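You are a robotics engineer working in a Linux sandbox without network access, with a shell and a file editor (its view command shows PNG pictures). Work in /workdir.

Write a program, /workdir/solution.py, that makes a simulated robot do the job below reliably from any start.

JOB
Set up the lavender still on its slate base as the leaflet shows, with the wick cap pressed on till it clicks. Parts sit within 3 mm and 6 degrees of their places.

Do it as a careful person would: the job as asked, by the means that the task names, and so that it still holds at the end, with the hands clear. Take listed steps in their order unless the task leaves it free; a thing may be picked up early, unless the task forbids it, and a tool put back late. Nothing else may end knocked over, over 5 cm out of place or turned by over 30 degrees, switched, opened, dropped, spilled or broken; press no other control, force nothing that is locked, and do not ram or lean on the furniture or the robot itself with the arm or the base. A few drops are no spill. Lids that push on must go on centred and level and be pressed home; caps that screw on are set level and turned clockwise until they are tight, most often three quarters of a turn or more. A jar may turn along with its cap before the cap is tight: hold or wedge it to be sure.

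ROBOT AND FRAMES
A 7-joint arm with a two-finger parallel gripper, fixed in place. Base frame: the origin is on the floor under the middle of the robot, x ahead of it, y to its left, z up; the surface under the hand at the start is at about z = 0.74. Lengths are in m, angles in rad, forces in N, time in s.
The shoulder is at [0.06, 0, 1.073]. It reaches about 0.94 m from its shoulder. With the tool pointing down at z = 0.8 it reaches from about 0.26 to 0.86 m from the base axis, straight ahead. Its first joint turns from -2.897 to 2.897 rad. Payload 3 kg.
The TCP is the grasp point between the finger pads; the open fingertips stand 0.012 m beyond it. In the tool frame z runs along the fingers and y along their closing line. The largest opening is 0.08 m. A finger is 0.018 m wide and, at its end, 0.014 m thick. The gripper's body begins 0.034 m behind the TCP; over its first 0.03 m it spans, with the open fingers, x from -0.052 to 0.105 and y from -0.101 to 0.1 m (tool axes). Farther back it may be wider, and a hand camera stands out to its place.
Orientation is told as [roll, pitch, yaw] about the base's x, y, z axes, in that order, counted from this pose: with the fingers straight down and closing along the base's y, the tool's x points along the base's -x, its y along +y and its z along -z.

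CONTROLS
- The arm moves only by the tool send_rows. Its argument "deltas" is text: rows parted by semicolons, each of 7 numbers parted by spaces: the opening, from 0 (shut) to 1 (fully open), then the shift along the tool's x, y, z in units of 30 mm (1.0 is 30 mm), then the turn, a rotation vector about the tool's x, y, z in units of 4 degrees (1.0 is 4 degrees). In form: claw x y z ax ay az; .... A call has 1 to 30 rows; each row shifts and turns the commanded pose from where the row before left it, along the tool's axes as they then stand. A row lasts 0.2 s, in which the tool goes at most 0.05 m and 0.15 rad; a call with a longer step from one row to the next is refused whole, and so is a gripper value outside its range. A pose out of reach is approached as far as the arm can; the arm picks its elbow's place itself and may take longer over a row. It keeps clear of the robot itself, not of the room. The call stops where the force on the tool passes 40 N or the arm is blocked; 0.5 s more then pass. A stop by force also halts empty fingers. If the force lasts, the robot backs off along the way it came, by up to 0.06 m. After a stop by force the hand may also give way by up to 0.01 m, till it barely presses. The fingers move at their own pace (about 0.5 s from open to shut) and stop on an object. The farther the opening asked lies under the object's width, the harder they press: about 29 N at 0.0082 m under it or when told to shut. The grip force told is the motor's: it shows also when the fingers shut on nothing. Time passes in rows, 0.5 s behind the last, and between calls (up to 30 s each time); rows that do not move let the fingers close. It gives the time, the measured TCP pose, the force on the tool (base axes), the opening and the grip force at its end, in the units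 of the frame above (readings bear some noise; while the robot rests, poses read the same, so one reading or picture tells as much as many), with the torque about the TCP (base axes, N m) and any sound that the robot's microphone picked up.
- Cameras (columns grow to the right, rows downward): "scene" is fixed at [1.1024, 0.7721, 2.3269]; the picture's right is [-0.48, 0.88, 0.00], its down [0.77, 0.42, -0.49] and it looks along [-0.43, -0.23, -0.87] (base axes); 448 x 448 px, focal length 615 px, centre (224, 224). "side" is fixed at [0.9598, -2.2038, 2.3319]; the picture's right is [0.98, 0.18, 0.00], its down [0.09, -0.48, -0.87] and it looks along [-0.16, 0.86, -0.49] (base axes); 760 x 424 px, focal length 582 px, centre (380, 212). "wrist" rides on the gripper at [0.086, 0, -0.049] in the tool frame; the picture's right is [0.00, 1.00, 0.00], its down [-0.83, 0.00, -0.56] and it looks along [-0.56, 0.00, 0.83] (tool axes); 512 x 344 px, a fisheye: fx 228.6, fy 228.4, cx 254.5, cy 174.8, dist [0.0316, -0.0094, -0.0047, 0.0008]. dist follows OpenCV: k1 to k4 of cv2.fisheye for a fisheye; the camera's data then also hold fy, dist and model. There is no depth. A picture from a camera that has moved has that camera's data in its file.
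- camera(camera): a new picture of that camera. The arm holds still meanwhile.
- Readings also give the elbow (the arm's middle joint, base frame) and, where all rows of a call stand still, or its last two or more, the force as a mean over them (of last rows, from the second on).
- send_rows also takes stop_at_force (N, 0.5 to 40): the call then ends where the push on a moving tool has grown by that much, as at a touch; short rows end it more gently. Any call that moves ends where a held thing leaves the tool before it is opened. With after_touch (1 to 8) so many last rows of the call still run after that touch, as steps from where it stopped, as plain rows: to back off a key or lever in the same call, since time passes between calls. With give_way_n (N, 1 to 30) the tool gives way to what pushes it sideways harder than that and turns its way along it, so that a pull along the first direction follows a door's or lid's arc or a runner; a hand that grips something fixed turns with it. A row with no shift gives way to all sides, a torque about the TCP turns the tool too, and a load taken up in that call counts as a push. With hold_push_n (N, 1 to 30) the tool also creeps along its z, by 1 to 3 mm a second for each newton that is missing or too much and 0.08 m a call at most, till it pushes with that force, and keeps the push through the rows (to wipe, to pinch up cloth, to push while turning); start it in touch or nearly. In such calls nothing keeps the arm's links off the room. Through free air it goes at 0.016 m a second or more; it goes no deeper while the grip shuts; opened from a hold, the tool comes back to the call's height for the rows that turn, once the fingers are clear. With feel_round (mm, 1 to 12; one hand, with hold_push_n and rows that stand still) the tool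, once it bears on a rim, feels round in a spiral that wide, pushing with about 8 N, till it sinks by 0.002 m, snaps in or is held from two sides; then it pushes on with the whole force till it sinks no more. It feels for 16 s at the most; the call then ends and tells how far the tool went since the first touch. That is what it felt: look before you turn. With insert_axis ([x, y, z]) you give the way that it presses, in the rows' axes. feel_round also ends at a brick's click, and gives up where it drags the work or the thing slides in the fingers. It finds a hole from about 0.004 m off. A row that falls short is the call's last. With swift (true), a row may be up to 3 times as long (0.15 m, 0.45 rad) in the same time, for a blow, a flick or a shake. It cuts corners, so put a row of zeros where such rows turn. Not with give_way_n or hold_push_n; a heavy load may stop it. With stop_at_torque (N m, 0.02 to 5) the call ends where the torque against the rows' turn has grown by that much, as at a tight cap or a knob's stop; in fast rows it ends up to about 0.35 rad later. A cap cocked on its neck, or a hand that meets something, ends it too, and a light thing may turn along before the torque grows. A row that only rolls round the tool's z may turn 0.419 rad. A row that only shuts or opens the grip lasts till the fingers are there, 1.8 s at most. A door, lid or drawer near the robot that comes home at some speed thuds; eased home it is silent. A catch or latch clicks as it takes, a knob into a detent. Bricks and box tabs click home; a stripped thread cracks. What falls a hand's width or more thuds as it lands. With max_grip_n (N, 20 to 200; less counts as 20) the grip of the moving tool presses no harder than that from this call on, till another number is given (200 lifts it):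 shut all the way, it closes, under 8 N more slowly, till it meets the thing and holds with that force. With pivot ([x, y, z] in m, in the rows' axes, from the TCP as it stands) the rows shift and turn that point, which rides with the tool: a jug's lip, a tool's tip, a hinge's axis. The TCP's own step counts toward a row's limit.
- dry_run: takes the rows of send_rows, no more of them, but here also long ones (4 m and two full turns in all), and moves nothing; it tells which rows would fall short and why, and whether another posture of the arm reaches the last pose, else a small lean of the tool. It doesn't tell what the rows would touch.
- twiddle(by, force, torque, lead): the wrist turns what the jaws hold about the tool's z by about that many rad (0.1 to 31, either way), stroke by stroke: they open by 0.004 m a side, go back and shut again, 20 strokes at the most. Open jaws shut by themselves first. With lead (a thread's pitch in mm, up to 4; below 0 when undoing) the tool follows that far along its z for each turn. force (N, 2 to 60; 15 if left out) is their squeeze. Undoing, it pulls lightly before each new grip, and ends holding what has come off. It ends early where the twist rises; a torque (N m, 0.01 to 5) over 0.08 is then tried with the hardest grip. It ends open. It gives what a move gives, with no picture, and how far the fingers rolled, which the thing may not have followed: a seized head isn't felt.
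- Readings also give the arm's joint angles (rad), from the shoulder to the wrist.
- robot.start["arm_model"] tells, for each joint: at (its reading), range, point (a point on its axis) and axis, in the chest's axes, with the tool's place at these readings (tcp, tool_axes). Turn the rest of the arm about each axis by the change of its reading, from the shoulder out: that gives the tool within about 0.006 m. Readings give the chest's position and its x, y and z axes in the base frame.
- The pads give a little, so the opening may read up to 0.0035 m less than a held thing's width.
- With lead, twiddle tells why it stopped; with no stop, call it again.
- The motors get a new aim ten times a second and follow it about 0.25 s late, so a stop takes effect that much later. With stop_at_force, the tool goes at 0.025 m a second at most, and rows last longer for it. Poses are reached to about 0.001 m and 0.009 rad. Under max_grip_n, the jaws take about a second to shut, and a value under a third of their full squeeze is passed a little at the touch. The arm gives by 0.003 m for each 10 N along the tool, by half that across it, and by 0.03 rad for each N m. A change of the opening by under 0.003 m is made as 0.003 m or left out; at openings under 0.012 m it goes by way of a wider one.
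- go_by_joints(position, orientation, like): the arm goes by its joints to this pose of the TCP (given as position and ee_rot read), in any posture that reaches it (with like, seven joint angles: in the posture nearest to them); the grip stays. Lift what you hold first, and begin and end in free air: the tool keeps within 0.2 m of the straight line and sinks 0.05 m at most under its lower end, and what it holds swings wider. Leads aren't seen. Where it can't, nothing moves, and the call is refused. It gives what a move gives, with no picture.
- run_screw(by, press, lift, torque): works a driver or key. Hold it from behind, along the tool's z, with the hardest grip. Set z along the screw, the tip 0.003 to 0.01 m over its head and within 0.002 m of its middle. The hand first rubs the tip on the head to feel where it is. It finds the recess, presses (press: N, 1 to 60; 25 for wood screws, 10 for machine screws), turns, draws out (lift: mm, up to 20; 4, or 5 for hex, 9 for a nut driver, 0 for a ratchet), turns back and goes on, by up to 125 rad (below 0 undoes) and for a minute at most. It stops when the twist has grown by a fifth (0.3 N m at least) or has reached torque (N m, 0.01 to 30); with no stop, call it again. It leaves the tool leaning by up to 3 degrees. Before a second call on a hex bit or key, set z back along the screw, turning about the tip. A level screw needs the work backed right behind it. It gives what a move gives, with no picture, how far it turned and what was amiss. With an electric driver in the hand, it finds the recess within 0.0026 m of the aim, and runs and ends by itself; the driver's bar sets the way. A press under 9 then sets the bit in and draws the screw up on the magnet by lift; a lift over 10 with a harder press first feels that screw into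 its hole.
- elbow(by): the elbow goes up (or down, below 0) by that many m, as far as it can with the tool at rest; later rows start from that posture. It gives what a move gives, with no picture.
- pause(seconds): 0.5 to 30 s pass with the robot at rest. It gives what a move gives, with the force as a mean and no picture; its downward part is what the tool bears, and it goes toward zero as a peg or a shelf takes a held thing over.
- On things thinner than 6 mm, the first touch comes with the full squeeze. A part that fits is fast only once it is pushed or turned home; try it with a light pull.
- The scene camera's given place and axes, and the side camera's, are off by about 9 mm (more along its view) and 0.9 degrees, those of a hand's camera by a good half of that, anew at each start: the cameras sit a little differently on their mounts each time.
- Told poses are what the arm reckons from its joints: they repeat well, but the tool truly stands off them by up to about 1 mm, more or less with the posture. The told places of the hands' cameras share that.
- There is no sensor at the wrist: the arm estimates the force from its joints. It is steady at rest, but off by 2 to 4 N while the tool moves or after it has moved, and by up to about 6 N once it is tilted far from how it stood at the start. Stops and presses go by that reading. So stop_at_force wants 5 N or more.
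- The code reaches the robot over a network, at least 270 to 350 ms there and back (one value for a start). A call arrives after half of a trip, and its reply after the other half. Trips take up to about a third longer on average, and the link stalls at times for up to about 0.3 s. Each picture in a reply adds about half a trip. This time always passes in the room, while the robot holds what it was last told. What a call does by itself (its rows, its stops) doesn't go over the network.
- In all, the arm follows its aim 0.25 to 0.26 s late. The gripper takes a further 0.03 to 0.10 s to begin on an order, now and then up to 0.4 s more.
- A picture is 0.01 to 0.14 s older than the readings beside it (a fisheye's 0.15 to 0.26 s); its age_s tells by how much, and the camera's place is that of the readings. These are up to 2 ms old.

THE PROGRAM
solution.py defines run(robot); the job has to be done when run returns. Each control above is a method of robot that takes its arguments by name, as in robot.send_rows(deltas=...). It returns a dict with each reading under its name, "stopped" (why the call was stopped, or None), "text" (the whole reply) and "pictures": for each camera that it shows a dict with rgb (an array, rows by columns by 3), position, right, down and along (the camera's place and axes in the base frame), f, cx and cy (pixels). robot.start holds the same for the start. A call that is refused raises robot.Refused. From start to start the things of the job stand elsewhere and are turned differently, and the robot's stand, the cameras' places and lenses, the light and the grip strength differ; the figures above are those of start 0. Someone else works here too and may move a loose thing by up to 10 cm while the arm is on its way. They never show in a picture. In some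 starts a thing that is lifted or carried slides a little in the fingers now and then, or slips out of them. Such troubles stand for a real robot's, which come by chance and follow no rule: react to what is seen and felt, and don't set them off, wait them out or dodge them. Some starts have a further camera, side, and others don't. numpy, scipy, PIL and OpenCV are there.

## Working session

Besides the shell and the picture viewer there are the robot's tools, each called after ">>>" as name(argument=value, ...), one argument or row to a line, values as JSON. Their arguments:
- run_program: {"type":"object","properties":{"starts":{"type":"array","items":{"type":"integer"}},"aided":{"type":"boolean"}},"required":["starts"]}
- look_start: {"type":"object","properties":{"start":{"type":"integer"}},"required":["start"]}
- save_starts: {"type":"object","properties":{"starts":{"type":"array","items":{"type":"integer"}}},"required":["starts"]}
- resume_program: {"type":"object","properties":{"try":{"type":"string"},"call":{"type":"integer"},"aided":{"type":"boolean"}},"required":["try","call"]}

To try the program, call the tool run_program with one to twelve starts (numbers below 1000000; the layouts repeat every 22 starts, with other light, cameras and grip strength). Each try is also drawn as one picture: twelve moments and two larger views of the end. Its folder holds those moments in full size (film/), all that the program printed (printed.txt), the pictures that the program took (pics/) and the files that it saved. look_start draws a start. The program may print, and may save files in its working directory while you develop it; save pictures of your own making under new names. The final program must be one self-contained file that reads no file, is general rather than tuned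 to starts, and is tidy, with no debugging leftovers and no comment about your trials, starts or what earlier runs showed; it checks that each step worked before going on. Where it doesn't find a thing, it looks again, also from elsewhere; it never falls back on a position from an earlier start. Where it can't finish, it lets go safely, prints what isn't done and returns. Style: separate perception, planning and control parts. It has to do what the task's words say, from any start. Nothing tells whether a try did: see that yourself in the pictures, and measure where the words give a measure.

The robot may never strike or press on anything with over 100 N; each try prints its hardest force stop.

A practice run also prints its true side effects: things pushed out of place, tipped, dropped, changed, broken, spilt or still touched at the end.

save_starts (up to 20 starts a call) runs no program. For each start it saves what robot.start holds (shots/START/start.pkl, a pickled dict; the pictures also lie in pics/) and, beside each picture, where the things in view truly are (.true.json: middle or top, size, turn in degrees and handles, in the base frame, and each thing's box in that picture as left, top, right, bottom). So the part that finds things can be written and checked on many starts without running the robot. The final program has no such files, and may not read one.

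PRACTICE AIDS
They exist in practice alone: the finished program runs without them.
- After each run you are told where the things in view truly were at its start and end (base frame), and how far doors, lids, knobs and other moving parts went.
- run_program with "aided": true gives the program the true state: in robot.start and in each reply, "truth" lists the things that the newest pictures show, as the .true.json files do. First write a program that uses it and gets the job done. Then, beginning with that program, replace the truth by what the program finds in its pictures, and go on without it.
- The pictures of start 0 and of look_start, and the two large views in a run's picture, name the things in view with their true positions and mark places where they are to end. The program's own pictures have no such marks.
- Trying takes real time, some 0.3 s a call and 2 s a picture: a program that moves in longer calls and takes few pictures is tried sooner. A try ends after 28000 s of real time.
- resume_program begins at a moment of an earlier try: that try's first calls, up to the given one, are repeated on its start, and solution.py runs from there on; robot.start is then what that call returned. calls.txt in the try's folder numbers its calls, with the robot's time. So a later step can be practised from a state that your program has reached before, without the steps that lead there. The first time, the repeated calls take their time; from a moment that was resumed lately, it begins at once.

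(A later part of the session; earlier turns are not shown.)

```bash
cd /workdir/dev/src; cat c4_scene.py
```

```text
ON_TABLE = [2 * MM, 2 * MM, 0, 0, 0, 0.005]
IN_SEAT = [2 * MM, 2 * MM, 0.3 * MM, 0.005, 0.005, 0.05]
IN_HAND = [2 * MM, MM, 2 * MM, 0.02, 0.03, 0.04]
ANY_WAY = [4 * MM, 4 * MM, 4 * MM, 0.12, 0.12, 0.12]
SITS_WELL = 0.8
CLOSE_BY = 0.09
FLAT_TOP = 18 * MM


def fit_freely(body, views, others, reach=6 * MM):
    """Fits a body that may have shifted and tilted a little in any way."""
    guess, _ = search(body, views, shifts_within(reach, 1.5 * MM, rise=reach), others)
    return refine(guess, views, ANY_WAY, others, reaches=(5, 4, 3, 2, 1.5, 1.5))


def fit_load(load, view):
    """Where the view shows the load, which may have slid or turned between the pads."""
    local = copy.copy(view)
    local.tool, local.camera = np.eye(4), inverse(view.tool) @ view.camera
    down = -upward(view.tool)
    along_pads = grid(np.arange(-9, 9.1, 0.7), [0], np.arange(-4, 12.1, 0.7)).reshape(-1, 3) * MM
    frames = [tip(pitch) @ load.frame for pitch in np.radians([0, -4, 4, -8, 8])]
    if load.shape is RING:
        frames += [load.frame @ spin(turn) for turn in np.radians([-4, -2, 2, 4])]
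    guesses = [search(Body(load.shape, frame), [local], along_pads)[0] for frame in frames]
    guesses += [search(load, [local], np.outer(np.arange(*depths, 0.5), down) * MM)[0]
                for depths in ((1.5, 12), (12, 24))]

    def weighed(guess):
        """The fit's merit falls with how unusual such a slide is."""
        body, shown = refine(guess, [local], IN_HAND, reaches=(3, 3, 2, 2, 1.5, 1.5))
        slide = body.frame @ inverse(load.frame)
        shift = slide[:3, 3] / MM
        drop, aside = shift @ down, abs(np.cross(shift, down)[1])
        doubt = (0.03 * (guess is not load) + 0.002 * abs(drop) + 0.02 * max(-drop, 0)
                 + 0.008 * aside + 0.008 * abs(np.degrees(rotvec_of(slide)[1])))
        return body, 0.6 * shown + 0.4 * search(body, [local], np.zeros((1, 3)))[1] - doubt

    fits = [weighed(guess) for guess in (load, *guesses)]
    body, merit = best_of(fits)
    moves = apply(body.frame, load.shape.hull) - apply(load.frame, load.shape.hull)
    dev_note("load", held=load, kept=fits[0][1], merit=merit, slid=body.frame @ inverse(load.frame), most=np.abs(moves).max() * 1000)  # DEV
    return body if np.abs(moves).max() > 1.6 * MM else load


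def misfit(frame, place, shape):
    """How far a part is from its place, as a share of what the job allows."""
    off = inverse(place) @ frame
    yaw = wrapped(yaw_of(off), shape.period) if shape.period else 0
    distance = np.linalg.norm(apply(off, shape.middle) - shape.middle)
    return max(distance / (3 * MM), np.hypot(tilt_of(off), yaw) / np.radians(6))


def in_sight(body, views, others):
    """The views that show enough of the body's outline to judge it by."""
    near = [view for view in nearest_views(views, body, 4)
            if np.linalg.norm(view.eye - body.middle) < 0.5]
    return [view for view in near if Outline(view, body, others).outer.sum() > 30]


def rests_of(shape):
    """The shape in each way that it may come to rest, on the table or on something flat."""
    if shape is LEG:
        standing = [laid_out(LEG).frame]
    else:
        standing = [upright(height * UP) for height in (0, FLAT_TOP) if shape is not PIPE]
    lying = [raised(rest, height) for rest in shape.fallen_rests() for height in (0, FLAT_TOP)]
    return [Body(shape, frame) for frame in standing + lying]


def fit_colours(body, views):
    """Shifts and turns the body in any way till the views show its colours best."""
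    shape, random = body.shape, np.random.default_rng(0)
    picks = {colour: random.choice(np.flatnonzero(shape.colours == colour), 60)
             for colour in np.unique(shape.colours)}
    for spread in (1, 0.8, 0.6, 0.4, 0.3, 0.2):
        changes = spread * random.normal(size=(400, 6)) * np.repeat([6 * MM, 0.22], 3)
        frames = np.array([body.moved(change).frame for change in changes])
        scores = np.zeros(len(frames))
        for (colour, pick), view in itertools.product(picks.items(), views):
            points, normals = (vectors[pick] @ frames[:, :3, :3].swapaxes(1, 2)
                               for vectors in (shape.points, shape.normals))
            points += frames[:, None, :3, 3]
            facing = np.sum(normals * unit(view.eye - points), -1) > 0
            odds = sample(view.odds[colour], view.project(points))
            scores += np.sqrt(np.mean(shape.colours == colour)) * (odds * facing).sum(1) / (facing.sum(1) + 1)
        body = body.moved(changes[np.argsort(-scores)[:12]].mean(0))
    return body


def propped(body, views, others):
    """The best fit near this body that needn't rest flat; it counts a little less."""
    views = nearest_views(views, body, 4)

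    def weighed(frame):
        fitted, shown = fit_freely(Body(body.shape, frame), views, others, reach=4 * MM)
        return fitted, shown * np.sqrt(colour_share(fitted, views, others)) - 0.08

    fits = [weighed(body.frame), weighed(fit_colours(body, views).frame)]
    if body.shape in (RING, COIL):
        fits += [weighed(fits[1][0].frame @ spin(roll)) for roll in np.arange(0.5, body.shape.period, 0.5)]
    return best_of(fits + [weighed(best_of(fits)[0].frame @ spin(roll)) for roll in (-0.2, 0, 0.2)])


def mouth_shown(beaker, views):
    """How clearly the beaker is darker inside its rim, where the views look into it."""
    circle = heading(np.linspace(0, 2 * np.pi, 16, endpoint=False))
    marks = apply(beaker.frame, (np.array([18.5, 13])[:, None, None] * circle + 42 * UP) * MM)
    evidence = 0.0
    for view in nearest_views(views, beaker, 4):
        rim, inside = tint(sample(view.rgb, view.project(marks)))[..., 0].mean(1)
        evidence += (rim - inside - 0.12) * max(unit(view.eye - marks[0, 0]) @ beaker.frame[:3, 2], 0)
    return evidence


def is_possible(body, others):
    """The models of the slate and the holders have no holes, so a part may stand in those."""
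    return not any(body.runs_into(other) for other in around(body.frame, others)
                   if not (other.shape in (SLATE, RACK, STAND) and tilt_of(body.frame) < 0.15))


def stray_fits(volume, views, shape, others, seeds):
    """Fits for a part that may have fallen or been moved. `seeds` are frames worth trying."""
    flat = [body for body in others if body.shape in (SLATE, RACK)]
    bodies = [Body(shape, frame) for frame in seeds]
    for rest in rests_of(shape):
        is_raised = rest.footprint[0, 2] > 5 * MM
        bodies += [body for body in volume.candidates(rest, 30, [])
                   if any(base.covers(body.middle[None])[0] for base in flat) == is_raised][:4]
    fits = [weigh(body, views, around(body.frame, others)) for body in bodies]
    fits = [(body, quality * (0.88 if tilt_of(body.frame) > 2.4 else 1)) for body, quality in fits]
    best = []
    for body, quality in sorted(fits, key=lambda fit: -fit[1]):
        if any(np.linalg.norm(body.middle - other.middle) < shape.extent for other, _ in best):
            continue
        options = [(body, quality)]
        if len(best) < 3 and 0.12 < quality < 0.72 and len(nearest_views(views, body, 2)) == 2:
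            options.append(propped(body, views, around(body.frame, others)))
        best += sorted((fit for fit in options if is_possible(fit[0], others)), key=lambda fit: -fit[1])[:1]
    if shape is BEAKER:
        flip = turned(np.eye(4), (0, np.pi, 0), BEAKER.middle)
        best = [(max(body, Body(BEAKER, body.frame @ flip), key=lambda way: mouth_shown(way, views)), quality)
                for body, quality in best]
    return best


class Scene:
    """What is known of the things on the table. Placed parts count from the slate."""

    def __init__(self, steps):
        self.steps, self.slate, self.ground = steps, None, None
        self.fixtures, self.loose, self.placed, self.finished = [], [], {}, set()
        self.rack_holes, self.last_rests = [], defaultdict(list)
        self.leads, self.hunches = [], []

    @property
    def level(self):
        return self.slate.frame[2, 3] if self.slate else TABLE_LEVEL

    def built(self, *without):
        return [Body(part.shape, self.slate.frame @ part.frame)
                for name, part in self.placed.items() if name not in without]

    def bodies(self, *without):
        """All that is known, except these loose bodies and the parts placed in these steps."""
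        known = [self.slate, *self.fixtures, *self.loose, *self.built(*without)]
        return [body for body in known if body not in (None, *without)]

    def near(self, frame, *without):
        return around(frame, self.bodies(*without))

    def loose_near(self, body):
        """The loose body that now stands for this one."""
        return min((other for other in self.loose if other.shape is body.shape),
                   key=lambda other: gap(other.frame, body.frame))

    def missing(self):
        """The steps whose parts are neither in their places nor known to lie about."""
        stock, missing = Counter(body.shape for body in self.loose), []
        for step in self.steps:
            stock[step.shape] -= step.name not in self.placed
            if step.name not in self.placed and stock[step.shape] < 0:
                missing.append(step)
        return missing

    def open_steps(self, shape):
        """The steps for parts of this shape whose places are empty and ready."""
        return [step for step in self.steps if step.shape is shape and step.name not in self.placed
                and all(name in self.placed for name in step.supports)]

    def empty_holders(self, shape):
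        """The frames in which a part that can't stand by itself can be put away. The coil's
        socket holds the pipe by its long end, whichever way the other end points."""
        holders = self.rack_holes if shape is LEG else []
        if shape is PIPE:
            holders = [body.frame for body in self.fixtures if body.shape is STAND]
            holders += [body.frame @ upright(72 * MM * UP, yaw - yaw_of(body.frame)) @ pose(-DROP * MM)
                        for body in self.built() if body.shape is COIL
                        for yaw in yaw_of(self.slate.frame) + np.radians(range(45, 316, 15))]
        return [frame for frame in holders
                if not any(body.stands and gap(body.frame, frame) < 10 * MM for body in self.loose)]

    def seat(self, step):
        """The step's place, moved along with what it rests on where that stands clearly off."""
        places = {other.name: other.place for other in self.steps}
        offsets = [(self.placed[name].frame - places[name])[:3, 3] * [1, 1, 0]
                   for name in step.supports]
        offset = np.mean(offsets or [np.zeros(3)], 0)
        return shifted(step.place, unit(offset) * max(np.linalg.norm(offset) - 0.7 * MM, 0))

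    def aim(self, step):
        """What a placed part is judged against. The cap centres itself on the burner."""
        return self.seat(step) if step.shape is CAP else step.place

    def forget(self, body):
        """Stops counting on a loose body, but keeps its frame as one worth trying."""
        self.loose.remove(body)
        self.last_rests[body.shape].append(body.frame)

    def take_stock(self, views, middle, reach):
        """Brings the loose things up to date with views of a stretch of the table. Tells
        whether everything is accounted for; if not, `leads` holds fits to look at closely."""
        volume = ColourVolume(views, middle, reach, self.level)
        if not self.still_there(self.slate, views):
            slate = find_slate(volume, views)
            if slate is None:
                return False
            self.slate = slate
        self.fixtures = [body for body in self.fixtures
                         if body.shape is RACK or self.still_there(body, views)]
        if not self.fixture(LEAFLET):
            self.fixtures += filter(None, [find_leaflet(volume, views, [self.slate])])
        for body in [body for body in self.loose if not self.still_there(body, views)]:
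            self.forget(body)
        if self.ground is None:
            self.find_laid_out(volume, views)
        else:
            for step in self.missing():
                self.find_stray(step.shape, views, middle, reach)
        wanted = [step.shape for step in self.missing()]
        wanted += [PIPE_IN_STAND] * (PIPE in wanted)
        self.leads = [fit for fit in self.leads if fit[0].shape in wanted and fit[1] > WORTH_A_LOOK
                      and is_possible(fit[0], self.loose)]
        dev_scene(self)  # DEV
        return not wanted

    def inspect_near(self, views, spot):
        """Measures the placed parts near a spot that nothing stands over, from the top down."""
        if self.still_there(self.slate, views):
            for step in reversed(self.steps):
                if (step.name in self.placed and not self.is_covered(step)
                        and level_gap(self.slate.frame @ step.place, pose(spot)) < 2 * CLOSE_BY):
                    self.inspect(step, views)

    def is_covered(self, step):
        """Whether another placed part rests on this one or stands over it."""
        return any(step.name in other.supports
                   or (level_gap(other.place, step.place) < MM and other.place[2, 3] > step.place[2, 3])
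                   for other in self.steps if other.name in self.placed)

    def fixture(self, shape):
        return next((body for body in self.fixtures if body.shape is shape), None)

    def still_there(self, body, views):
        others = self.bodies(body)
        views = in_sight(body, views, others)
        quality = settle(body, views, 3 * MM, others)[1] if len(views) > 1 else 1.0
        if quality < 0.5: dev_note("doubt", shape=_names()[body.shape], body=body, quality=quality)  # DEV
        return quality > PLAUSIBLE

    def inspect(self, step, views):
        """Measures a placed part. One that sits badly counts as loose again if it can be
        taken off; one that isn't there counts as missing."""
        part = Body(step.shape, self.slate.frame @ self.placed[step.name].frame)
        others = self.near(part.frame, step.name)
        views = in_sight(part, views, others)
        if len(views) < 2:
            return
        (seated, seated_shown), (free, free_shown) = (refine(part, views, IN_SEAT, others),
                                                      fit_freely(part, views, others))
        seen = free if free_shown > seated_shown + 0.1 else seated
        off = misfit(seen.frame, self.slate.frame @ self.aim(step), step.shape)
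        dev_note("inspect", name=step.name, seated_shown=seated_shown, free_shown=free_shown, off=off, part=inverse(self.slate.frame @ step.place) @ seen.frame)  # DEV
        if max(seated_shown, free_shown) < 0.25:
            self.unplace(step)
        elif off > (1.0 if step.name in self.finished else SITS_WELL) and not step.drop:
            self.unplace(step)
            self.loose.append(seen)
        else:
            frame = shifted(part.frame, seen.middle - part.middle)
            self.placed[step.name] = Body(step.shape, inverse(self.slate.frame) @ frame)

    def unplace(self, step):
        del self.placed[step.name]
        self.finished.discard(step.name)

    def set_stand(self, frame):
        self.fixtures = [body for body in self.fixtures if body.shape is not STAND]
        self.fixtures.append(Body(STAND, frame))

    def find_laid_out(self, volume, views):
        """Looks for the parts as they stand at the start."""
        wanted = [PIPE_IN_STAND if step.shape is PIPE else step.shape for step in self.missing()]
        found, doubtful = find_parts(volume, views, wanted, self.bodies())
        self.leads += doubtful
        for body in found:
            if body.shape is PIPE_IN_STAND:
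                self.set_stand(body.frame)
                body = Body(PIPE, body.frame)
            self.loose.append(body)
        if not self.missing():
            self.rack_holes = [body.frame for body in self.loose if body.shape is LEG]
            legs = np.array(self.rack_holes)[:, :2, 3]
            x, y = np.linalg.svd(legs - legs.mean(0))[2][0]
            self.fixtures.append(Body(RACK, upright((*legs.mean(0), self.level), np.arctan2(y, x))))
            self.ground = np.array([body.middle[:2] for body in self.bodies()])

    def find_stray(self, shape, views, middle, reach):
        """Looks for a missing part, wherever and however it lies. Only a good fit near the
        middle of the views is taken; poorer ones there are kept as hunches."""
        known = [body for body in self.bodies() if body.shape is not STAND]
        views = [unexplained(view, known) for view in views]
        volume = ColourVolume(views, middle, reach, self.level)
        seeds = [self.slate.frame @ step.place for step in self.open_steps(shape)]
        seeds += self.last_rests[shape][-3:] + self.rack_holes * (shape is LEG)
        if shape is PIPE:
            for body in find_parts(volume, views, [PIPE_IN_STAND], known)[0]:
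                self.set_stand(body.frame)
                seeds.append(body.frame)
        fits = stray_fits(volume, views, shape, self.bodies(), seeds)
        close = [fit for fit in fits if np.linalg.norm(fit[0].middle[:2] - middle[:2]) < CLOSE_BY]
        dev_note("stray", shape=_names()[shape], body=best_of(fits)[0], quality=best_of(fits)[1], close=best_of(close)[1], middle=np.array(middle))  # DEV
        body, quality = best_of(close)
        if quality > CERTAIN:
            self.accept(body)
        else:
            self.leads += fits
            self.hunches += close

    def accept(self, body):
        """Counts a part that was found as placed if it is in a place of its kind, else as loose."""
        for step in self.open_steps(body.shape):
            off = misfit(body.frame, self.slate.frame @ step.place, body.shape)
            if off < (2 if step.drop else SITS_WELL):
                self.placed[step.name] = Body(body.shape, inverse(self.slate.frame) @ body.frame)
                return
        self.loose.append(body)

    def go_by_hunches(self):
        """Takes the best hunches for the missing parts. Tells whether none is missing then."""
        for step in self.missing():
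            body, quality = best_of(fit for fit in self.hunches if fit[0].shape is step.shape
                                    and is_possible(fit[0], self.loose))
            if quality > SURE:
                self.accept(body)
        return not self.missing()
```

```bash
cd /workdir/dev/src; cat d1_plan.py d2_parts.py
```

```text
# ======================================================================================
# Planning
# ======================================================================================

DOWN = np.diag([-1.0, 1.0, -1.0, 1.0])
LOOK_HEIGHT = 60 * MM
# How deep a holder may be, and how far over the mouth of its seat a load is brought.
SETTING_DEPTH, HEADROOM = 14 * MM, 30 * MM


class Arm:
    """The arm's kinematics, with the elbow kept up."""

    def __init__(self, start):
        model = start["arm_model"]
        chest = np.array(start["chest position"])
        self.rest, self.limits = np.array(model["at"]), np.array(model["range"])
        self.points, self.axes = np.array(model["point"]) + chest, unit(np.array(model["axis"]))
        self.tool = pose(np.array(model["tcp"]) + chest,
                         Rotation.from_matrix(np.array(model["tool_axes"]).T).as_rotvec())
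        self.shoulder = self.points[0] * [1, 1, 0]

    def forward(self, angles):
        """For rows of joint angles: the tool's pose, and each joint's point and axis."""
        frames = np.tile(np.eye(4), (len(angles), 1, 1))
        points, axes = [], []
        for point, axis, change in zip(self.points, self.axes, (angles - self.rest).T):
            points.append(frames[:, :3, :3] @ point + frames[:, :3, 3])
            axes.append(frames[:, :3, :3] @ axis)
            turn = np.tile(np.eye(4), (len(angles), 1, 1))
            turn[:, :3, :3] = Rotation.from_rotvec(change[:, None] * axis).as_matrix()
            turn[:, :3, 3] = point - turn[:, :3, :3] @ point
            frames = frames @ turn
        return frames @ self.tool, np.stack(points, 1), np.stack(axes, 1)

    def solve(self, tools):
        """For each pose of the tool: how awkward it is (infinite: out of reach), and the
        joint angles."""
        tools = np.array(tools)
        polar = np.array([self.polar(tool) for tool in tools])
        angles = np.tile([0, 0.4, 0, 1.9, 0, 0.9, 0.0], (len(tools), 1))
        angles[:, 0], angles[:, 6] = polar[:, 0], -polar[:, 3]
        for _ in range(20):
            reached, points, axes = self.forward(angles)
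            turns = Rotation.from_matrix(tools[:, :3, :3] @ reached[:, :3, :3].swapaxes(1, 2))
            errors = np.c_[tools[:, :3, 3] - reached[:, :3, 3], 0.3 * turns.as_rotvec()]
            rates = np.concatenate([np.cross(axes, reached[:, None, :3, 3] - points), 0.3 * axes], 2)
            rates[:, 2] = 0
            steps = np.linalg.solve(rates @ rates.swapaxes(1, 2) + 2e-4 * np.eye(7),
                                    rates @ errors[..., None])[..., 0]
            angles += steps / np.maximum(np.abs(steps).max(1, keepdims=True) / 0.3, 1)
        low, high = self.limits.T + [[0.3], [-0.3]]
        low[3], low[5] = 0.62, 0.22
        slack = np.minimum(angles - low, high - angles) * [1, 1, 1, 0.8, 1, 1.5, 1]
        awkward = (np.maximum(1 - slack / 0.4, 0) ** 2).sum(1)
        feasible = (slack.min(1) > 0) & (np.linalg.norm(errors, axis=1) < MM)
        return np.where(feasible, awkward, np.inf), angles

    def polar(self, tool):
        """A pose as azimuth and distance from the shoulder, height, twist of the wrist and
        two angles of lean. Between two poses the wrist can follow these straight."""
        x, y, height = tool[:3, 3] - self.shoulder
        azimuth, yaw = np.arctan2(y, x), yaw_of(tool @ DOWN)
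        middle = -self.limits[6].mean()
        lean = rotvec_of(spin(-yaw) @ tool @ DOWN)
        twist = middle + wrapped(yaw - azimuth - middle)
        return np.array([azimuth, np.hypot(x, y), height, twist, *lean[:2]])

    def tool_at(self, azimuth, distance, height, twist=0.0, roll=0.0, pitch=0.0):
        position = self.shoulder + distance * heading(azimuth) + height * UP
        return upright(position, azimuth + twist) @ pose(rotvec=(roll, pitch, 0)) @ DOWN


@dataclass
class Grip:
    """The tool's pose in a part's frame, the part's width there, and the way (tool axes)
    by which the open hand leaves it."""

    tool: np.ndarray
    width: float
    way: np.ndarray
    cost: float = 0.0

    @property
    def opening(self):
        return self.width + 14 * MM

    def backed_off(self, tool, distance=LOOK_HEIGHT):
        return tool @ pose(distance * self.way)


@dataclass
class Transfer:
    """A body, a grip on it and the frame to bring it to. `turn` is the one of the body's
    symmetries that suits the grip; `step` is None if the body is only set aside."""

    body: Body
    turn: np.ndarray
    grip: Grip
    target: np.ndarray
    cost: float
    step: "Step" = None

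    def tool(self, body):
        return body.frame @ self.turn @ self.grip.tool


class Planner:
    """Finds grips and routes that keep the hand, the arm and the load off the bodies."""

    FAR = 30 * MM

    def __init__(self, arm, level, bodies):
        self.arm, self.level = arm, level
        clouds = [body.cloud() for body in bodies] + [np.zeros((1, 3))]
        self.obstacles = cKDTree(np.concatenate(clouds))
        self.heights = np.zeros((400, 400))
        np.maximum.at(self.heights, self.cells(self.obstacles.data), self.obstacles.data[:, 2])

    @staticmethod
    def cells(points):
        return tuple(np.moveaxis((points[..., :2] / (4 * MM) + 100).clip(0, 399).astype(int), -1, 0))

    def clearance(self, points, within=FAR):
        """The table's top is known more exactly than the bodies, so it may be closer."""
        nearest = self.obstacles.query(points, distance_upper_bound=within)[0].min()
        return min(nearest, points[:, 2].min() - self.level + 1.5 * MM, within)

    def cylinder_clearance(self, first, second, radius):
        middle, axis = (first + second) / 2, unit(second - first)
        half = np.linalg.norm(second - first) / 2
        near = self.obstacles.query_ball_point(middle, np.hypot(half, radius) + self.FAR)
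        points = self.obstacles.data[near] - middle
        beyond = [np.abs(points @ axis) - half, np.linalg.norm(np.cross(points, axis), axis=1) - radius]
        lowest = min(first[2], second[2]) - radius * np.linalg.norm(axis[:2])
        return np.hypot(*np.maximum(beyond, 0)).min(initial=min(self.FAR, lowest - self.level))

    def arm_clearance(self, angles):
        """The forearm and the wrist count as cylinders; they bulge to the left."""
        tool, points, axes = (array[0] for array in self.arm.forward(angles[None]))
        wrist, left = points[5], axes[5]
        waist = wrist - 0.2 * axes[4]
        top, crossing, flange = apply(tool, np.outer((-0.29, -0.21, -0.10), UP))
        cylinders = [(points[3], waist, 62 * MM), (waist + 0.03 * left, wrist + 0.08 * left, 48 * MM),
                     (wrist - 0.046 * left, wrist + 0.125 * left, 54 * MM),
                     (wrist, crossing, 50 * MM), (top, flange, 47 * MM)]
        return min(self.cylinder_clearance(*cylinder) for cylinder in cylinders)

    def lean_costs(self, frames, grip):
        """A quick first judgement of a grip on a part in these frames, by how the hand leans."""
        up = frames[:, 2] @ grip.tool
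        lean, height = np.arccos(np.clip(-up[:, 2], -1, 1)), up[:, 3] - self.level
        palm = height + (up[:, :3] @ PALM.hull.T).min(1)
        tips = height + up[:, :3] @ (12 * MM * UP) - np.abs(up[:, :2]) @ [10 * MM, grip.opening / 2]
        return np.where((lean < 1.4) & (palm > 3.5 * MM) & (tips > 0.9 * MM),
                        3.5 * lean + 2 * np.abs(up[:, 1]), np.inf)

    def tightness(self, tool, angles, tips):
        """What it costs that the fingers, the palm and the arm come near things."""
        cost = 0.0
        for least, ample, weight, clearance in (
                (2.4, 8, 0.7, lambda: self.clearance(apply(tool, tips), 8 * MM)),
                (5, 20, 1.5, lambda: self.clearance(apply(tool, PALM.cloud), 20 * MM)),
                (5, 30, 1.0, lambda: self.arm_clearance(angles))):
            tight = max(ample - clearance() / MM, 0) / (ample - least)
            if tight > 1:
                return np.inf
            cost += weight * tight ** 2
        return cost

    def stances(self, tools, grip, costs, limit):
        """Adds to these costs what it takes to reach each pose and to stand there. Gives the
        indices and the costs of the best poses under the limit."""
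        hopeful = np.flatnonzero(costs < limit)
        palms = PALM.cloud[::12] @ tools[hopeful, :3, :3].swapaxes(1, 2) + tools[hopeful, None, :3, 3]
        hopeful = hopeful[(palms[..., 2] > self.heights[self.cells(palms)] + 3 * MM).all(1)]
        if not len(hopeful):
            return {}
        awkward, postures = self.arm.solve(tools[hopeful])
        awkward = np.maximum(awkward, self.arm.solve(grip.backed_off(tools[hopeful]))[0])
        costs, found = costs[hopeful] + awkward, {}
        sweep = np.array([0, 20 * MM, 40 * MM])[:, None, None] * grip.way
        tips = (finger_cloud(grip.opening) + sweep).reshape(-1, 3)
        for index in np.argsort(costs):
            if costs[index] >= limit:
                break
            cost = costs[index] + self.tightness(tools[hopeful[index]], postures[index], tips)
            if cost < limit:
                found[hopeful[index]], limit = cost, min(limit, cost + 0.2)
        return found

    def transfer(self, bodies, grips, targets, target_costs=0.0):
        """The best way to bring one of these bodies to one of these frames, if there is any."""
        turns, targets = bodies[0].shape.symmetries(), np.array(targets)
        sources = np.concatenate([body.frame @ turns for body in bodies])
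        rough = [(self.lean_costs(sources, grip) + grip.cost,
                  self.lean_costs(targets, grip) + target_costs, grip) for grip in grips]
        best, least = None, np.inf
        for take_costs, set_costs, grip in sorted(rough, key=lambda at: at[0].min() + at[1].min()):
            if take_costs.min() + set_costs.min() >= least:
                break
            takes, sets = sources @ grip.tool, targets @ grip.tool
            setting = self.stances(sets, grip, set_costs, least - take_costs.min())
            taking = setting and self.stances(takes, grip, take_costs, least - min(setting.values()))
            for source, target in itertools.product(taking, setting):
                first, last = self.arm.polar(takes[source])[3], self.arm.polar(sets[target])[3]
                cost = (taking[source] + setting[target]
                        + 0.05 * abs(first - last) + 0.02 * abs(last))
                if cost < least:
                    body, turn = divmod(source, len(turns))
                    best = Transfer(bodies[body], turns[turn], grip, targets[target], cost)
                    least = cost
        return best

    def free_spots(self, ground, count=8):
        """The roomiest spots within these corners of the table."""
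        spots = grid(*[np.arange(-0.2, 1, 0.02)] * 2).reshape(-1, 2)
        spots = spots[Delaunay(0.95 * ground + 0.05 * ground.mean(0)).find_simplex(spots) >= 0]
        rooms = cKDTree(self.obstacles.data[:, :2]).query(spots)[0]
        distances = np.linalg.norm(spots - self.arm.shoulder[:2], axis=1)
        merits = np.minimum(rooms, 0.12) - 2 * (distances - 0.57) ** 2
        chosen = []
        for index in np.argsort(-merits):
            if (rooms[index] > 35 * MM and distances[index] < 0.8
                    and all(np.linalg.norm(spots[index] - at) > 0.08 for at in chosen)):
                chosen.append(spots[index])
        return [np.array([*spot, self.level]) for spot in chosen[:count]]

    def has_space(self, body, margin=12 * MM):
        points = apply(body.frame, body.shape.points[body.shape.sparse])
        return self.obstacles.query(points, distance_upper_bound=margin)[0].min() > margin

    def route(self, start, goal, opening, load=None):
        """Poses from start to goal: up, across and down, as low as is safe, with less lean
        up there if need be. `load` is a body in the tool's frame. None if there is no route."""
        points = [PALM.cloud, finger_cloud(opening)] + ([load.cloud()] if load else [])
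        points = np.concatenate(points)
        points = points[thinned(points, 7 * MM)]
        first, last = self.arm.polar(start), self.arm.polar(goal)
        heights = max(first[2], last[2]) + np.arange(0, 0.33, 0.03)
        options = sorted(itertools.product(heights, (0, 0.04, 0.08, 0.14, 0.22)), key=sum)
        for lean_kept, (height, drawn_in) in itertools.product((1, 0.5, 0), [(0, 0), *options]):
            corners = np.array([first, first, last, last])
            corners[1:3, 4:] *= lean_kept
            corners[1:3, 2] = np.maximum(corners[1:3, 2], height)
            corners[1:3, 1] = np.minimum(corners[1:3, 1], corners[:, 1].max() - drawn_in)
            path = self.paced(corners)
            if self.is_clear(path, points):
                return path
        return None

    def paced(self, corners):
        """The poses along these polar corners, a row's step apart, slow at the ends."""
        scales = np.array([corners[:, 1].max(), 1, 1, 0.36, 0.36, 0.36])
        reach = np.r_[0, np.cumsum(np.linalg.norm(np.diff(corners, axis=0) * scales, axis=1) + 1e-9)]
        marks = [0.0]
        while marks[-1] < reach[-1]:
            marks.append(marks[-1] + min(36 * MM, 10 * MM + 0.6 * marks[-1],
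                                         5 * MM + 0.4 * (reach[-1] - marks[-1])))
        marks = np.array(marks[1:]) * reach[-1] / marks[-1]
        return [self.arm.tool_at(*place) for place in
                np.stack([np.interp(marks, reach, column) for column in corners.T], 1)]

    def is_clear(self, path, points):
        """More room is needed far from the path's ends than at them."""
        needs = [min(25 * MM, 4 * MM + 0.3 * min(gap(tool, path[0]), gap(tool, path[-1])))
                 for tool in path]
        if any(self.clearance(apply(tool, points), need) < need for tool, need in zip(path, needs)):
            return False
        awkward, postures = self.arm.solve(path)
        reachable = np.isfinite(awkward)
        return (reachable[reachable.argmax() + 2:-2].all() and reachable[-3:].any()
                and all(self.arm_clearance(angles) >= need for angles, need in zip(postures, needs)))

    def is_tight(self, tool):
        """Whether the arm comes near anything when the hand goes down from this pose."""
        return self.arm_clearance(self.arm.solve([raised(tool, -LOOK_HEIGHT)])[1][0]) < self.FAR


def finger_cloud(opening):
    return np.concatenate([finger.cloud() for finger in fingers(np.eye(4), opening)])


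def upward(tool):
    """The direction between the open fingers that is nearest to the part's axis."""
    return unit(tool[2, :3] * [1, 0, 1])


def top_grips(at, width, yaws=(0,), cost=0.0):
    """Grips at a point (mm), from above or leaning about the closing line. A leaning hand
    takes hold higher, so that the fingertips reach no lower."""
    grips = []
    for yaw, pitch in itertools.product(np.radians(yaws), np.radians(range(-40, 41, 8))):
        dip = 12 * (np.cos(pitch) - 1) + 10 * abs(np.sin(pitch))
        tool = upright((np.array(at) + dip * UP) * MM, yaw) @ tip(pitch) @ DOWN
        grips.append(Grip(tool, width * MM, upward(tool), cost))
    return grips


def wall_grips(radius, height, width, angles):
    return [grip for angle in angles
            for grip in top_grips(radius * heading(np.radians(angle)) + height * UP, width,
                                  (angle + 90, angle - 90), abs(angle - angles[0]) / 60)]


SLEEVE, SLANT = np.array([-5, 0, 84.4]), unit(np.array([145, 0, -55.0]))


def pipe_grips():
    """Grips on the slanting stretch of the pipe, rolled round it and leaning along it."""
    leans, grips = np.radians(range(-56, 57, 8)), []
    for offset, width in ((0, 18), (-10, 18), (10, 18), (-36, 10), (-46, 10), (38, 10), (56, 10)):
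        for roll, pitch, yaw in itertools.product(leans, leans, (0, np.pi)):
            tool = pose((SLEEVE + offset * SLANT) * MM, roll * SLANT) @ tip(pitch) @ spin(yaw) @ DOWN
            grips.append(Grip(tool, width * MM, upward(tool), abs(offset) / 35))
    return grips


def holds(at, width, yaws=(0,), slant=0.0):
    """Frames at a point (mm) with y across the part and z along the line that the pads touch."""
    return [(pose(np.array(at) * MM, (0, slant, 0)) @ spin(yaw), width * MM)
            for yaw in np.radians(yaws)]


# Where a part that has fallen over can be held.
SIDE_HOLDS = {
    BURNER: holds((0, 0, 12), 40),
    BEAKER: holds((0, 0, 32), 40) + holds((0, 0, 12), 40),
    CAP: holds((0, 0, 10), 26),
    LEG: holds((0, 0, 55), 14) + holds((0, 0, 44), 14),
    BOILER: holds((0, 0, 68), 56),
    BUCKET: holds((0, 48.9, 63), 4, (0, 180)),
    COLUMN: holds((0, 0, 42), 56) + holds((0, 0, 20), 56),
    CARTRIDGE: holds((0, 0, 10), 44),
    HEAD: holds((0, 0, 54), 19) + holds((0, 0, 23), 60),
    COIL: (holds((0, 0, 77), 19, range(0, 360, 30))
           + holds((0, 41.5, 8), 7, (0, 180)) + holds((0, -41.5, 8), 7, (0, 180))),
    PIPE: holds((72.5, 0, 34), 10, (90, 270)) + holds(SLEEVE, 18, (90, 270), np.arccos(SLANT[2])),
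}


@functools.cache
def side_grips(shape):
    """Grips from all round the closing line at which the hand itself clears the part. The
    pads have to reach well past the line that they touch."""
    grips, shortfalls = [], (0, 4, 6, 8, 10, 12.5)
    for hold, width in SIDE_HOLDS.get(shape, []):
        margins = (finger_cloud(width + 14 * MM), 2.5 * MM), (PALM.cloud, 6 * MM)
        for pitch, short in itertools.product(np.radians(range(-180, 180, 5)), shortfalls):
            tool = hold @ tip(pitch) @ pose(short * MM * UP) @ DOWN
            reach = (12 - short) * abs(np.sin(pitch)) + 9 * abs(np.cos(pitch))
            if reach > 3.9 and all(
                    shape.tree.query(apply(tool, cloud), distance_upper_bound=margin)[0].min() > margin
                    for cloud, margin in margins):
                grips.append(Grip(tool, width, -UP, short / 12))
    return grips


@dataclass
class Parking:
    """A frame to let a part go in, the body that it then settles to, and what that costs."""

    frame: np.ndarray
    rest: Body
    cost: float = 0.0


def parkings(body, spots, planner):
    """The ways to leave the body on these spots. It may be let go leaning, short of where
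    it would tip the other way."""
    shape, options = body.shape, []
    roll = np.arctan2(body.frame[2, 1], -body.frame[2, 0]) * bool(shape.period and not body.stands)
    for roll in (roll, roll + np.pi):
        for tilt, margin in shape.stable_tilts(roll):
            if margin < 0.15 or tilt > (0 if body.stands else 2):
                continue
            leans = np.arange(0, 0 if body.stands else 0.8 * margin, max(0.14, margin / 8))
            leans = [0, *leans[1:], *-leans[1:] * (tilt > 0)][:None if tilt else max(len(leans), 1)]
            frames = [shape.resting(tip(tilt + lean) @ spin(roll)) for lean in leans]
            for (rank, spot), yaw in itertools.product(enumerate(spots), np.radians(range(0, 360, 30))):
                rest = Body(shape, upright(spot, yaw) @ frames[0])
                if planner.has_space(rest):
                    options += [Parking(upright(spot, yaw) @ frame, rest, 9 * abs(lean) + 0.1 * rank)
                                for frame, lean in zip(frames, leans)]
    return options


@dataclass
class Step:
    """One part of the still: its place in the slate's frame, how deep it sinks in there,
    how it is held, the parts that it rests on, and how far it has to be let fall."""

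    name: str
    shape: Shape
    place: np.ndarray
    depth: float
    grips: list
    supports: tuple
    drop: float = 0.0


def leaflet_steps():
    def step(name, shape, spot, height, depth, grips, *supports, drop=0):
        place = pose((spot + height * UP) * MM)
        return Step(name, shape, place, depth * MM, grips, supports, drop * MM)

    legs = [f"leg {number}" for number in range(1, 7)]
    ring_grips = wall_grips(47.2, 15.5, 7, (30, 10, 50))
    coil_grips = [grip for yaw in range(-165, 181, 15)
                  for grip in top_grips((0, 0, 77), 19, (yaw,), max(0, 1.2 - abs(yaw) / 75))]
    return [
        step("burner", BURNER, FLAME, 18, 4, top_grips((0, 0, 19.5), 40)),
        step("beaker", BEAKER, DROP, 18, 4, top_grips((0, 0, 28), 40)),
        step("wick cap", CAP, FLAME, 40, 7, top_grips((0, 0, 15.5), 26), "burner"),
        *(step(leg, LEG, hole, 7, 11, top_grips((0, 0, 55), 14)) for leg, hole in zip(legs, HOLES)),
        step("flame ring", RING, FLAME, 68, 11, ring_grips, *legs[:3]),
        step("drop ring", RING, DROP, 68, 11, ring_grips, *legs[3:]),
        step("boiler", BOILER, FLAME, 74, 8, top_grips((0, 0, 73.5), 56), "flame ring"),
        step("bucket", BUCKET, DROP, 74, 8, wall_grips(48.9, 60, 4, (0,)), "drop ring"),
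        step("column", COLUMN, FLAME, 139, 9, top_grips((0, 0, 40), 56), "boiler"),
        step("coil", COIL, DROP, 86, 58, coil_grips, "bucket"),
        step("cartridge", CARTRIDGE, FLAME, 153, 38, top_grips((0, 0, 24), 44), "column", drop=29),
        step("head", HEAD, FLAME, 182, 9, top_grips((0, 0, 60), 19), "column"),
        step("pipe", PIPE, 0 * UP, 158, 14, pipe_grips(), "head", "coil"),
    ]
```

```bash
cd /workdir/dev/src; cat d3_choice.py e1_hand.py g_dev.py
```

```text
class Strategy:
    """Chooses which part to move next, how to hold it and where to bring it."""

    HARD = 7.0
    NEIGHBOURHOOD = 0.2

    def __init__(self, arm, scene, hand):
        self.arm, self.scene, self.hand, self.shunned = arm, scene, hand, []

    def planner(self, *without):
        return Planner(self.arm, self.scene.level, self.scene.bodies(*without))

    def grips(self, body):
        """Grips like those of the shunned transfers are less welcome."""
        grips = next(step.grips for step in self.scene.steps if step.shape is body.shape)
        grips = grips + (side_grips(body.shape) if tilt_of(body.frame) > 0.3 else [])
        for failed in (other.grip.tool for other in self.shunned if other.body.shape is body.shape):
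            grips = [replace(grip, cost=grip.cost + 3)
                     if gap(grip.tool, failed) < 15 * MM and angle_between(grip.tool, failed) < 0.25
                     else grip for grip in grips]
        return grips

    def has_routes(self, transfer):
        body, grip, step = transfer.body, transfer.grip, transfer.step
        taken, load = transfer.tool(body), Body(body.shape, inverse(grip.tool))
        rise = HEADROOM + (step.depth - step.drop if step else SETTING_DEPTH)
        return (self.planner().route(self.hand.tool, grip.backed_off(taken), grip.opening)
                and self.planner(body).route(raised(taken, LOOK_HEIGHT),
                                             raised(transfer.target @ grip.tool, rise),
                                             grip.width, load))

    def routed(self, plan):
        """What `plan` gives, planned again for as long as there are no routes for it."""
        for _ in range(6):
            transfer = plan()
            if transfer is None or self.has_routes(transfer):
                return transfer
            self.shunned.append(transfer)
        return None

    def targets(self, step):
        return raised(self.scene.slate.frame @ step.place, step.drop) @ step.shape.turns()

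    def direct(self, steps, bodies):
        """The best transfer of one of these bodies to the place of one of these steps."""
        transfers = []
        for step, body in itertools.product(steps, bodies):
            transfer = self.planner(body).transfer([body], self.grips(body), self.targets(step))
            transfers += [replace(transfer, step=step)] if transfer else []
        return min(transfers, key=lambda transfer: transfer.cost, default=None)

    def aside(self, body, away_from=None):
        """The transfer that stands this body in a holder or on a free spot. Where there is
        none, one that lays it so that it can be stood up from there."""
        shape, planner = body.shape, self.planner(body)
        spots = [spot for spot in planner.free_spots(self.scene.ground) if away_from is None
                 or level_gap(pose(spot), away_from.frame) > self.NEIGHBOURHOOD + 0.02]
        options = parkings(body, spots, planner)
        options += [Parking(holder @ turn, Body(shape, holder))
                    for holder in self.scene.empty_holders(shape) for turn in shape.turns()]

        def best(bodies, choice):
            return planner.transfer(bodies, self.grips(body), [option.frame for option in choice],
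                                    np.array([option.cost for option in choice])) if bodies and choice else None

        standing = [option for option in options if option.rest.stands]
        transfer = self.routed(lambda: best([body], standing))
        if transfer or body.stands:
            return transfer
        standing += [Parking(frame, None) for step in self.scene.open_steps(shape)
                     for frame in self.targets(step)]
        lying = [option for option in options if not option.rest.stands]
        onward = best(list(dict.fromkeys(option.rest for option in lying)), standing)
        if onward is None:
            return None
        useful = [replace(option, cost=option.cost + 8 * (not option.rest.same_as(onward.body)))
                  for option in lying if option.rest.lies_like(onward.body)
                  and (option.rest.same_as(onward.body) or not option.rest.lies_like(body))]
        return self.routed(lambda: best([body], useful))

    def part_walled_in(self):
        """A loose part that will be hard to get at once the parts before it are built in."""
        ahead = copy.copy(self.scene)
        ahead.loose, ahead.placed = list(ahead.loose), dict(ahead.placed)
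        for step in ahead.steps[:-1]:
            bodies = [body for body in ahead.loose if body.shape is step.shape]
            if step.name in ahead.placed or not bodies:
                continue
            if step.shape is not LEG:
                transfer = Strategy(self.arm, ahead, self.hand).direct([step], bodies[:1])
                if transfer is None or transfer.cost > self.HARD:
                    return bodies[0]
            ahead.loose.remove(bodies[0])
            ahead.placed[step.name] = Body(step.shape, step.place)
        return None

    def next_transfer(self, step):
        """Other loose parts are first cleared off the slate, from the top down. A stray part
        comes before the others of its kind, and may go to any of their places. Where no part
        can go straight to its place, it or a neighbour is set aside."""
        scene = self.scene
        on_slate = [body for body in scene.loose if scene.slate.covers(body.middle[None])[0]]
        top = max(on_slate, key=lambda body: body.middle[2], default=None)
        if top and top.shape is not step.shape and (transfer := self.aside(top)):
            return transfer
        bodies = [body for body in scene.loose if body.shape is step.shape]
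        if not bodies:
            raise Trouble(f"the {step.name} is missing")
        strays = [body for body in bodies if body in on_slate or not body.stands][:1]
        steps, wanted = scene.open_steps(step.shape) if strays else [step], (strays or bodies)[0]
        distances = {body: level_gap(body.frame, wanted.frame) for body in scene.loose}
        neighbours = [body for body in sorted(distances, key=distances.get)[1:]
                      if distances[body] < self.NEIGHBOURHOOD]
        transfer = (self.routed(lambda: self.direct(steps, strays or bodies)) or self.aside(wanted)
                    or next(filter(None, (self.aside(body, wanted) for body in neighbours)), None))
        if transfer is None:
            scene.forget(wanted)
            raise Trouble(f"there is no way to take the {step.name}", wanted.middle)
        return transfer


# ======================================================================================
# Control
# ======================================================================================

def straight(start, goal, step, turn=0.1):
    """Poses on the straight way from start to goal, at most `step` and `turn` apart."""
    rotvec = rotvec_of(inverse(start) @ goal)
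    count = int(max(gap(start, goal) / step, np.linalg.norm(rotvec) / turn)) + 1
    return [shifted(start @ pose(rotvec=share * rotvec), share * (goal - start)[:3, 3])
            for share in np.arange(1, count + 1) / count]


class Hand:
    """Moves the tool and the fingers. Each move counts from the measured pose, so that a
    series of short moves works off what friction leaves over."""

    ROW_SHIFT, ROW_TURN, ROWS, SPAN = 30 * MM, np.radians(4), 30, 80 * MM

    def __init__(self, robot):
        self.robot, self.reading = robot, robot.start
        self.asked, self.held_width, self.heard_click = self.width, None, False

    @property
    def tool(self):
        turn = Rotation.from_euler("xyz", self.reading["ee_rot"]).as_rotvec()
        return pose(self.reading["position"], turn) @ DOWN

    @property
    def width(self):
        return self.reading["gripper_width"]

    def send(self, steps, openings=None, **options):
        """Sends steps in the tool's own axes. Tells whether they all ran."""
        rows = [[min(opening / self.SPAN, 1), *step[:3, 3] / self.ROW_SHIFT,
                 *rotvec_of(step) / self.ROW_TURN]
                for step, opening in zip(steps, openings or itertools.repeat(self.asked))]
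        for first in range(0, len(rows), self.ROWS):
            text = "; ".join(" ".join(f"{value:.5f}" for value in row)
                             for row in rows[first:first + self.ROWS])
            self.reading = self.robot.send_rows(deltas=text, **options)
            dev_call(self, rows, options)  # DEV
            self.heard_click |= any(word in str(self.reading.get("heard")) for word in ("snap", "click"))
            if self.held_width and self.width < 0.5 * self.held_width:
                self.held_width = None
                raise Trouble("a part slipped out of the fingers")
            if self.reading["stopped"]:
                return False
        return True

    def follow(self, path, rests=0, **options):
        poses = [self.tool]
        for goal in path:
            poses += straight(poses[-1], goal, 45 * MM, 0.14)
        steps = [inverse(here) @ there for here, there in zip(poses, poses[1:])]
        return self.send(steps + rests * [np.eye(4)], **options)

    def travel(self, path):
        if not self.follow(path, rests=2) or gap(self.tool, path[-1]) > 8 * MM:
            raise Blocked("the arm didn't get to where it was sent")

    def take_posture(self, angles):
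        """Goes to these joint angles in small steps, while the tool stays where it is."""
        first, here = np.array(self.reading["joint angles"]), self.reading
        count = int(np.abs(angles - first).max() / 0.4) + 1
        with contextlib.suppress(self.robot.Refused):
            for like in np.linspace(first, angles, count + 1)[1:]:
                self.reading = self.robot.go_by_joints(
                    position=here["position"], orientation=here["ee_rot"], like=like.tolist())
                dev_call(self, [], dict(posture=self.reading["joint angles"]))  # DEV

    def withdraw(self, distance=LOOK_HEIGHT, way=UP):
        """Straight away along this direction, slowly at first."""
        start = self.tool
        clear = shifted(start, min(distance, 18 * MM) * way)
        self.follow(straight(start, clear, 5 * MM)
                    + straight(clear, shifted(start, distance * way), 15 * MM), rests=2)

    def approach(self, goal, distances, way=UP):
        """Nears the goal by way of these distances from it. Tells whether it touched nothing."""
        return all(self.follow([shifted(goal, distance * way)], stop_at_force=8)
                   for distance in distances)

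    def sink(self, depth):
        """Straight down by this depth at most. Tells whether it touched something."""
        path = straight(self.tool, raised(self.tool, -depth), 3 * MM)
        return not self.follow(path, stop_at_force=6)

    def press(self, force, shift=(0, 0, 0), rows=4, **options):
        """Pushes straight down with this force, while it moves sideways by `shift`."""
        axes = self.tool[:3, :3]
        self.send(rows * [pose(np.array(shift) @ axes / rows)], hold_push_n=force,
                  insert_axis=(-UP @ axes).tolist(), **options)

    def set_fingers(self, *openings):
        self.held_width = None
        self.send(len(openings) * [np.eye(4)], openings)
        self.asked = openings[-1]

    def grasp(self, width):
        """Shuts, gently at first. Tells whether a thing of this width is in the fingers."""
        self.set_fingers(width + 6 * MM, width + 2 * MM, 0, 0)
        if max(width - 6 * MM, 0.8 * MM) < self.width < width + 3 * MM:
            self.held_width = self.width
        return bool(self.held_width)

    def let_go(self, grip):
        """Opens, gently at first, and leaves the way that the grip allows."""
        self.set_fingers(*[self.width + 3.2 * MM] * 2, grip.opening)
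        self.withdraw(way=self.tool[:3, :3] @ grip.way)


class Camera:
    """Takes views with the hand camera."""

    def __init__(self, robot, hand):
        self.robot, self.hand = robot, hand
        self.mount, self.table, self.offsets = CAMERA_MOUNT, None, []

    def look(self):
        """The camera's told pose is finer than the tool's, but stands off it by a fixed shift."""
        reply = self.robot.camera(camera="wrist")
        picture = reply["pictures"]["wrist"]
        axes = np.array([picture[key] for key in ("right", "down", "along")]).T
        tool = pose(picture["position"], Rotation.from_matrix(axes).as_rotvec())
        tool = tool @ inverse(CAMERA_MOUNT)
        self.offsets.append((self.hand.tool - tool)[:3, 3])
        view = View(picture, shifted(tool, np.median(self.offsets, 0)), self.hand.width, self.mount)
        if self.table is not None:
            view.odds = colour_odds(view, self.table)
        dev_picture(self, view, reply)  # DEV
        return view

    def learn_colours(self, views):
        self.table = table_tint(views)
        for view in views:
            view.odds = colour_odds(view, self.table)

    def remount(self, mount, views):
        self.mount = mount
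        for view in views:
            view.camera = view.tool @ mount


class Station:
    """The hand, the camera and what is known of the table, for the parts of the job to share."""

    def __init__(self, robot):
        self.hand, self.arm, self.scene = Hand(robot), Arm(robot.start), Scene(leaflet_steps())
        self.camera = Camera(robot, self.hand)

    def planner(self, *without):
        return Planner(self.arm, self.scene.level, self.scene.bodies(*without))

    def raise_elbow(self):
        """Routes are planned for a raised elbow, but it drifts aside as the arm moves."""
        awkward, (planned,) = self.arm.solve([self.hand.tool])
        wrists = self.arm.forward(np.array([planned, self.hand.reading["joint angles"]]))[1][:, 5]
        if np.isfinite(awkward[0]) and np.linalg.norm(wrists[0] - wrists[1]) > 8 * MM:
            self.hand.take_posture(planned)

    def route(self, goal, load=None):
        if load is None:
            self.raise_elbow()
        return self.planner().route(self.hand.tool, goal, self.hand.width, load)

    def go(self, goal, load=None):
        path = self.route(goal, load)
        if path is None:
            raise Blocked("there is no clear route")
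        dev_drop(self, path, load)  # DEV
        far = [index for index, tool in enumerate(path) if gap(tool, goal) > 60 * MM]
        if far and self.planner().is_tight(goal):
            self.hand.travel(path[:far[-1] + 1])
            self.raise_elbow()
            path = path[far[-1] + 1:]
        self.hand.travel(path)
import pickle as _pickle, sys as _sys, time as _time, resource as _resource  # DEV
DEV = dict(calls=0, pics=0, on=False)  # DEV
def _fmt(v):  # DEV
    if isinstance(v, Body): v = v.frame  # DEV
    if isinstance(v, np.ndarray) and v.shape == (4, 4): return f"{np.round(v[:3, 3] * 1000, 1).tolist()}/{np.round(np.degrees(rotvec_of(v)), 1).tolist()}"  # DEV
    if isinstance(v, np.ndarray): return str(np.round(v * 1000, 1).tolist())  # DEV
    if isinstance(v, float): return f"{v:.3g}"  # DEV
    if isinstance(v, str) and "\n" in v: return " | ".join(l for l in v.split("\n") if not l.startswith(("clock", "position", "ee_rot", "wrist_t", "gripper_", "joint", "elbow", "chest", "contact_f")))  # DEV
    return str(v)  # DEV
def _names(): return {v: k for k, v in globals().items() if isinstance(v, Shape)}  # DEV
def _log(entry, line):  # DEV
    if not DEV["on"]:  # DEV
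        if DEV.get("print"): print(line)  # DEV
        return  # DEV
    with open("log.pkl", "ab") as f: _pickle.dump(entry, f)  # DEV
    with open("log.txt", "a") as f: f.write(line + "\n")  # DEV
def dev_call(hand, rows, options):  # DEV
    r = hand.reading; DEV["calls"] += 1  # DEV
    _log(dict(kind="call", rows=np.array(rows), options=options, reading={k: v for k, v in r.items() if k != "pictures"}),  # DEV
         f"   c{DEV['calls']} t{r['clock']} n{len(rows)} { {k: v for k, v in options.items() if k != 'insert_axis'} or ''} p{r['position']} F{r['contact_force']} w{r['gripper_width']} g{r['gripper_force']} {_fmt(r['text'])}")  # DEV
def dev_picture(camera, view, reply):  # DEV
    f = _sys._getframe(2); tag = f.f_code.co_name; DEV["calls"] += 1; DEV["pics"] += 1  # DEV
    _log(dict(kind="pic", tag=tag, step=DEV.get("step"), picture=reply["pictures"]["wrist"], tool=view.tool, opening=view.opening, truth=reply.get("truth"), mount=camera.mount, table=camera.table),  # DEV
         f"   pic {DEV['pics'] - 1} {tag} {_resource.getrusage(0).ru_maxrss // 1024}MB")  # DEV
def dev_note(kind, **what):  # DEV
    _log(dict(kind=kind, step=DEV.get("step"), **{k: v.frame if isinstance(v, Body) else v for k, v in what.items()}), f"{kind} [{DEV.get('step')}] " + " ".join(f"{k}={_fmt(v)}" for k, v in what.items()))  # DEV
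def dev_scene(scene, kind="scene"):  # DEV
    n = _names(); pack = lambda bodies: [(n[b.shape], b.frame) for b in bodies]  # DEV
    _log(dict(kind=kind, step=DEV.get("step"), slate=scene.slate and scene.slate.frame, fixtures=pack(scene.fixtures), loose=pack(scene.loose), placed={k: b.frame for k, b in scene.placed.items()}, ground=scene.ground),  # DEV
         kind + f" placed {len(scene.placed)} missing {[s.name for s in scene.missing()]} " + " ".join(f"{n[b.shape]}{np.round(b.middle, 3).tolist()}t{np.degrees(tilt_of(b.frame)):.0f}" for b in scene.loose if not b.stands))  # DEV
def dev_state(job):  # DEV
    dev_scene(job.scene, "state"); s = job.scene; c = job.station.camera; n = _names()  # DEV
    _log(dict(kind="more", call=DEV["calls"], step=DEV["step"], finished=set(s.finished), rack_holes=s.rack_holes, last_rests={n[k]: v for k, v in s.last_rests.items()}, mount=c.mount, table=c.table, offsets=c.offsets, click=job.hand.heard_click, start=DEV.get("start")), f"round at call {DEV['calls']}")  # DEV
def dev_drop(station, path, load):  # DEV
    if load is None or not DEV.get("drops"): return  # DEV
    name = _names()[load.shape]  # DEV
    if name not in DEV["drops"] or DEV["rng"].random() > (0.35 if name == "LEG" else 1): return  # DEV
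    DEV["drops"].remove(name); hand = station.hand  # DEV
    k = int(DEV["rng"].uniform(0, 0.75) * len(path)); poses = [hand.tool, *path[:k + 2]]  # DEV
    steps = [inverse(a) @ b for a, b in zip(poses, poses[1:])]; w = hand.width + 10 * MM  # DEV
    dev_note("drop", name=name, at=poses[-1] @ load.frame, k=k, n=len(path))  # DEV
    hand.held_width = None; hand.send(steps + [np.eye(4)], [0] * (len(steps) - 2) + [w] * 3); hand.asked = w  # DEV
    raise Trouble("a part slipped out of the fingers")  # DEV
```

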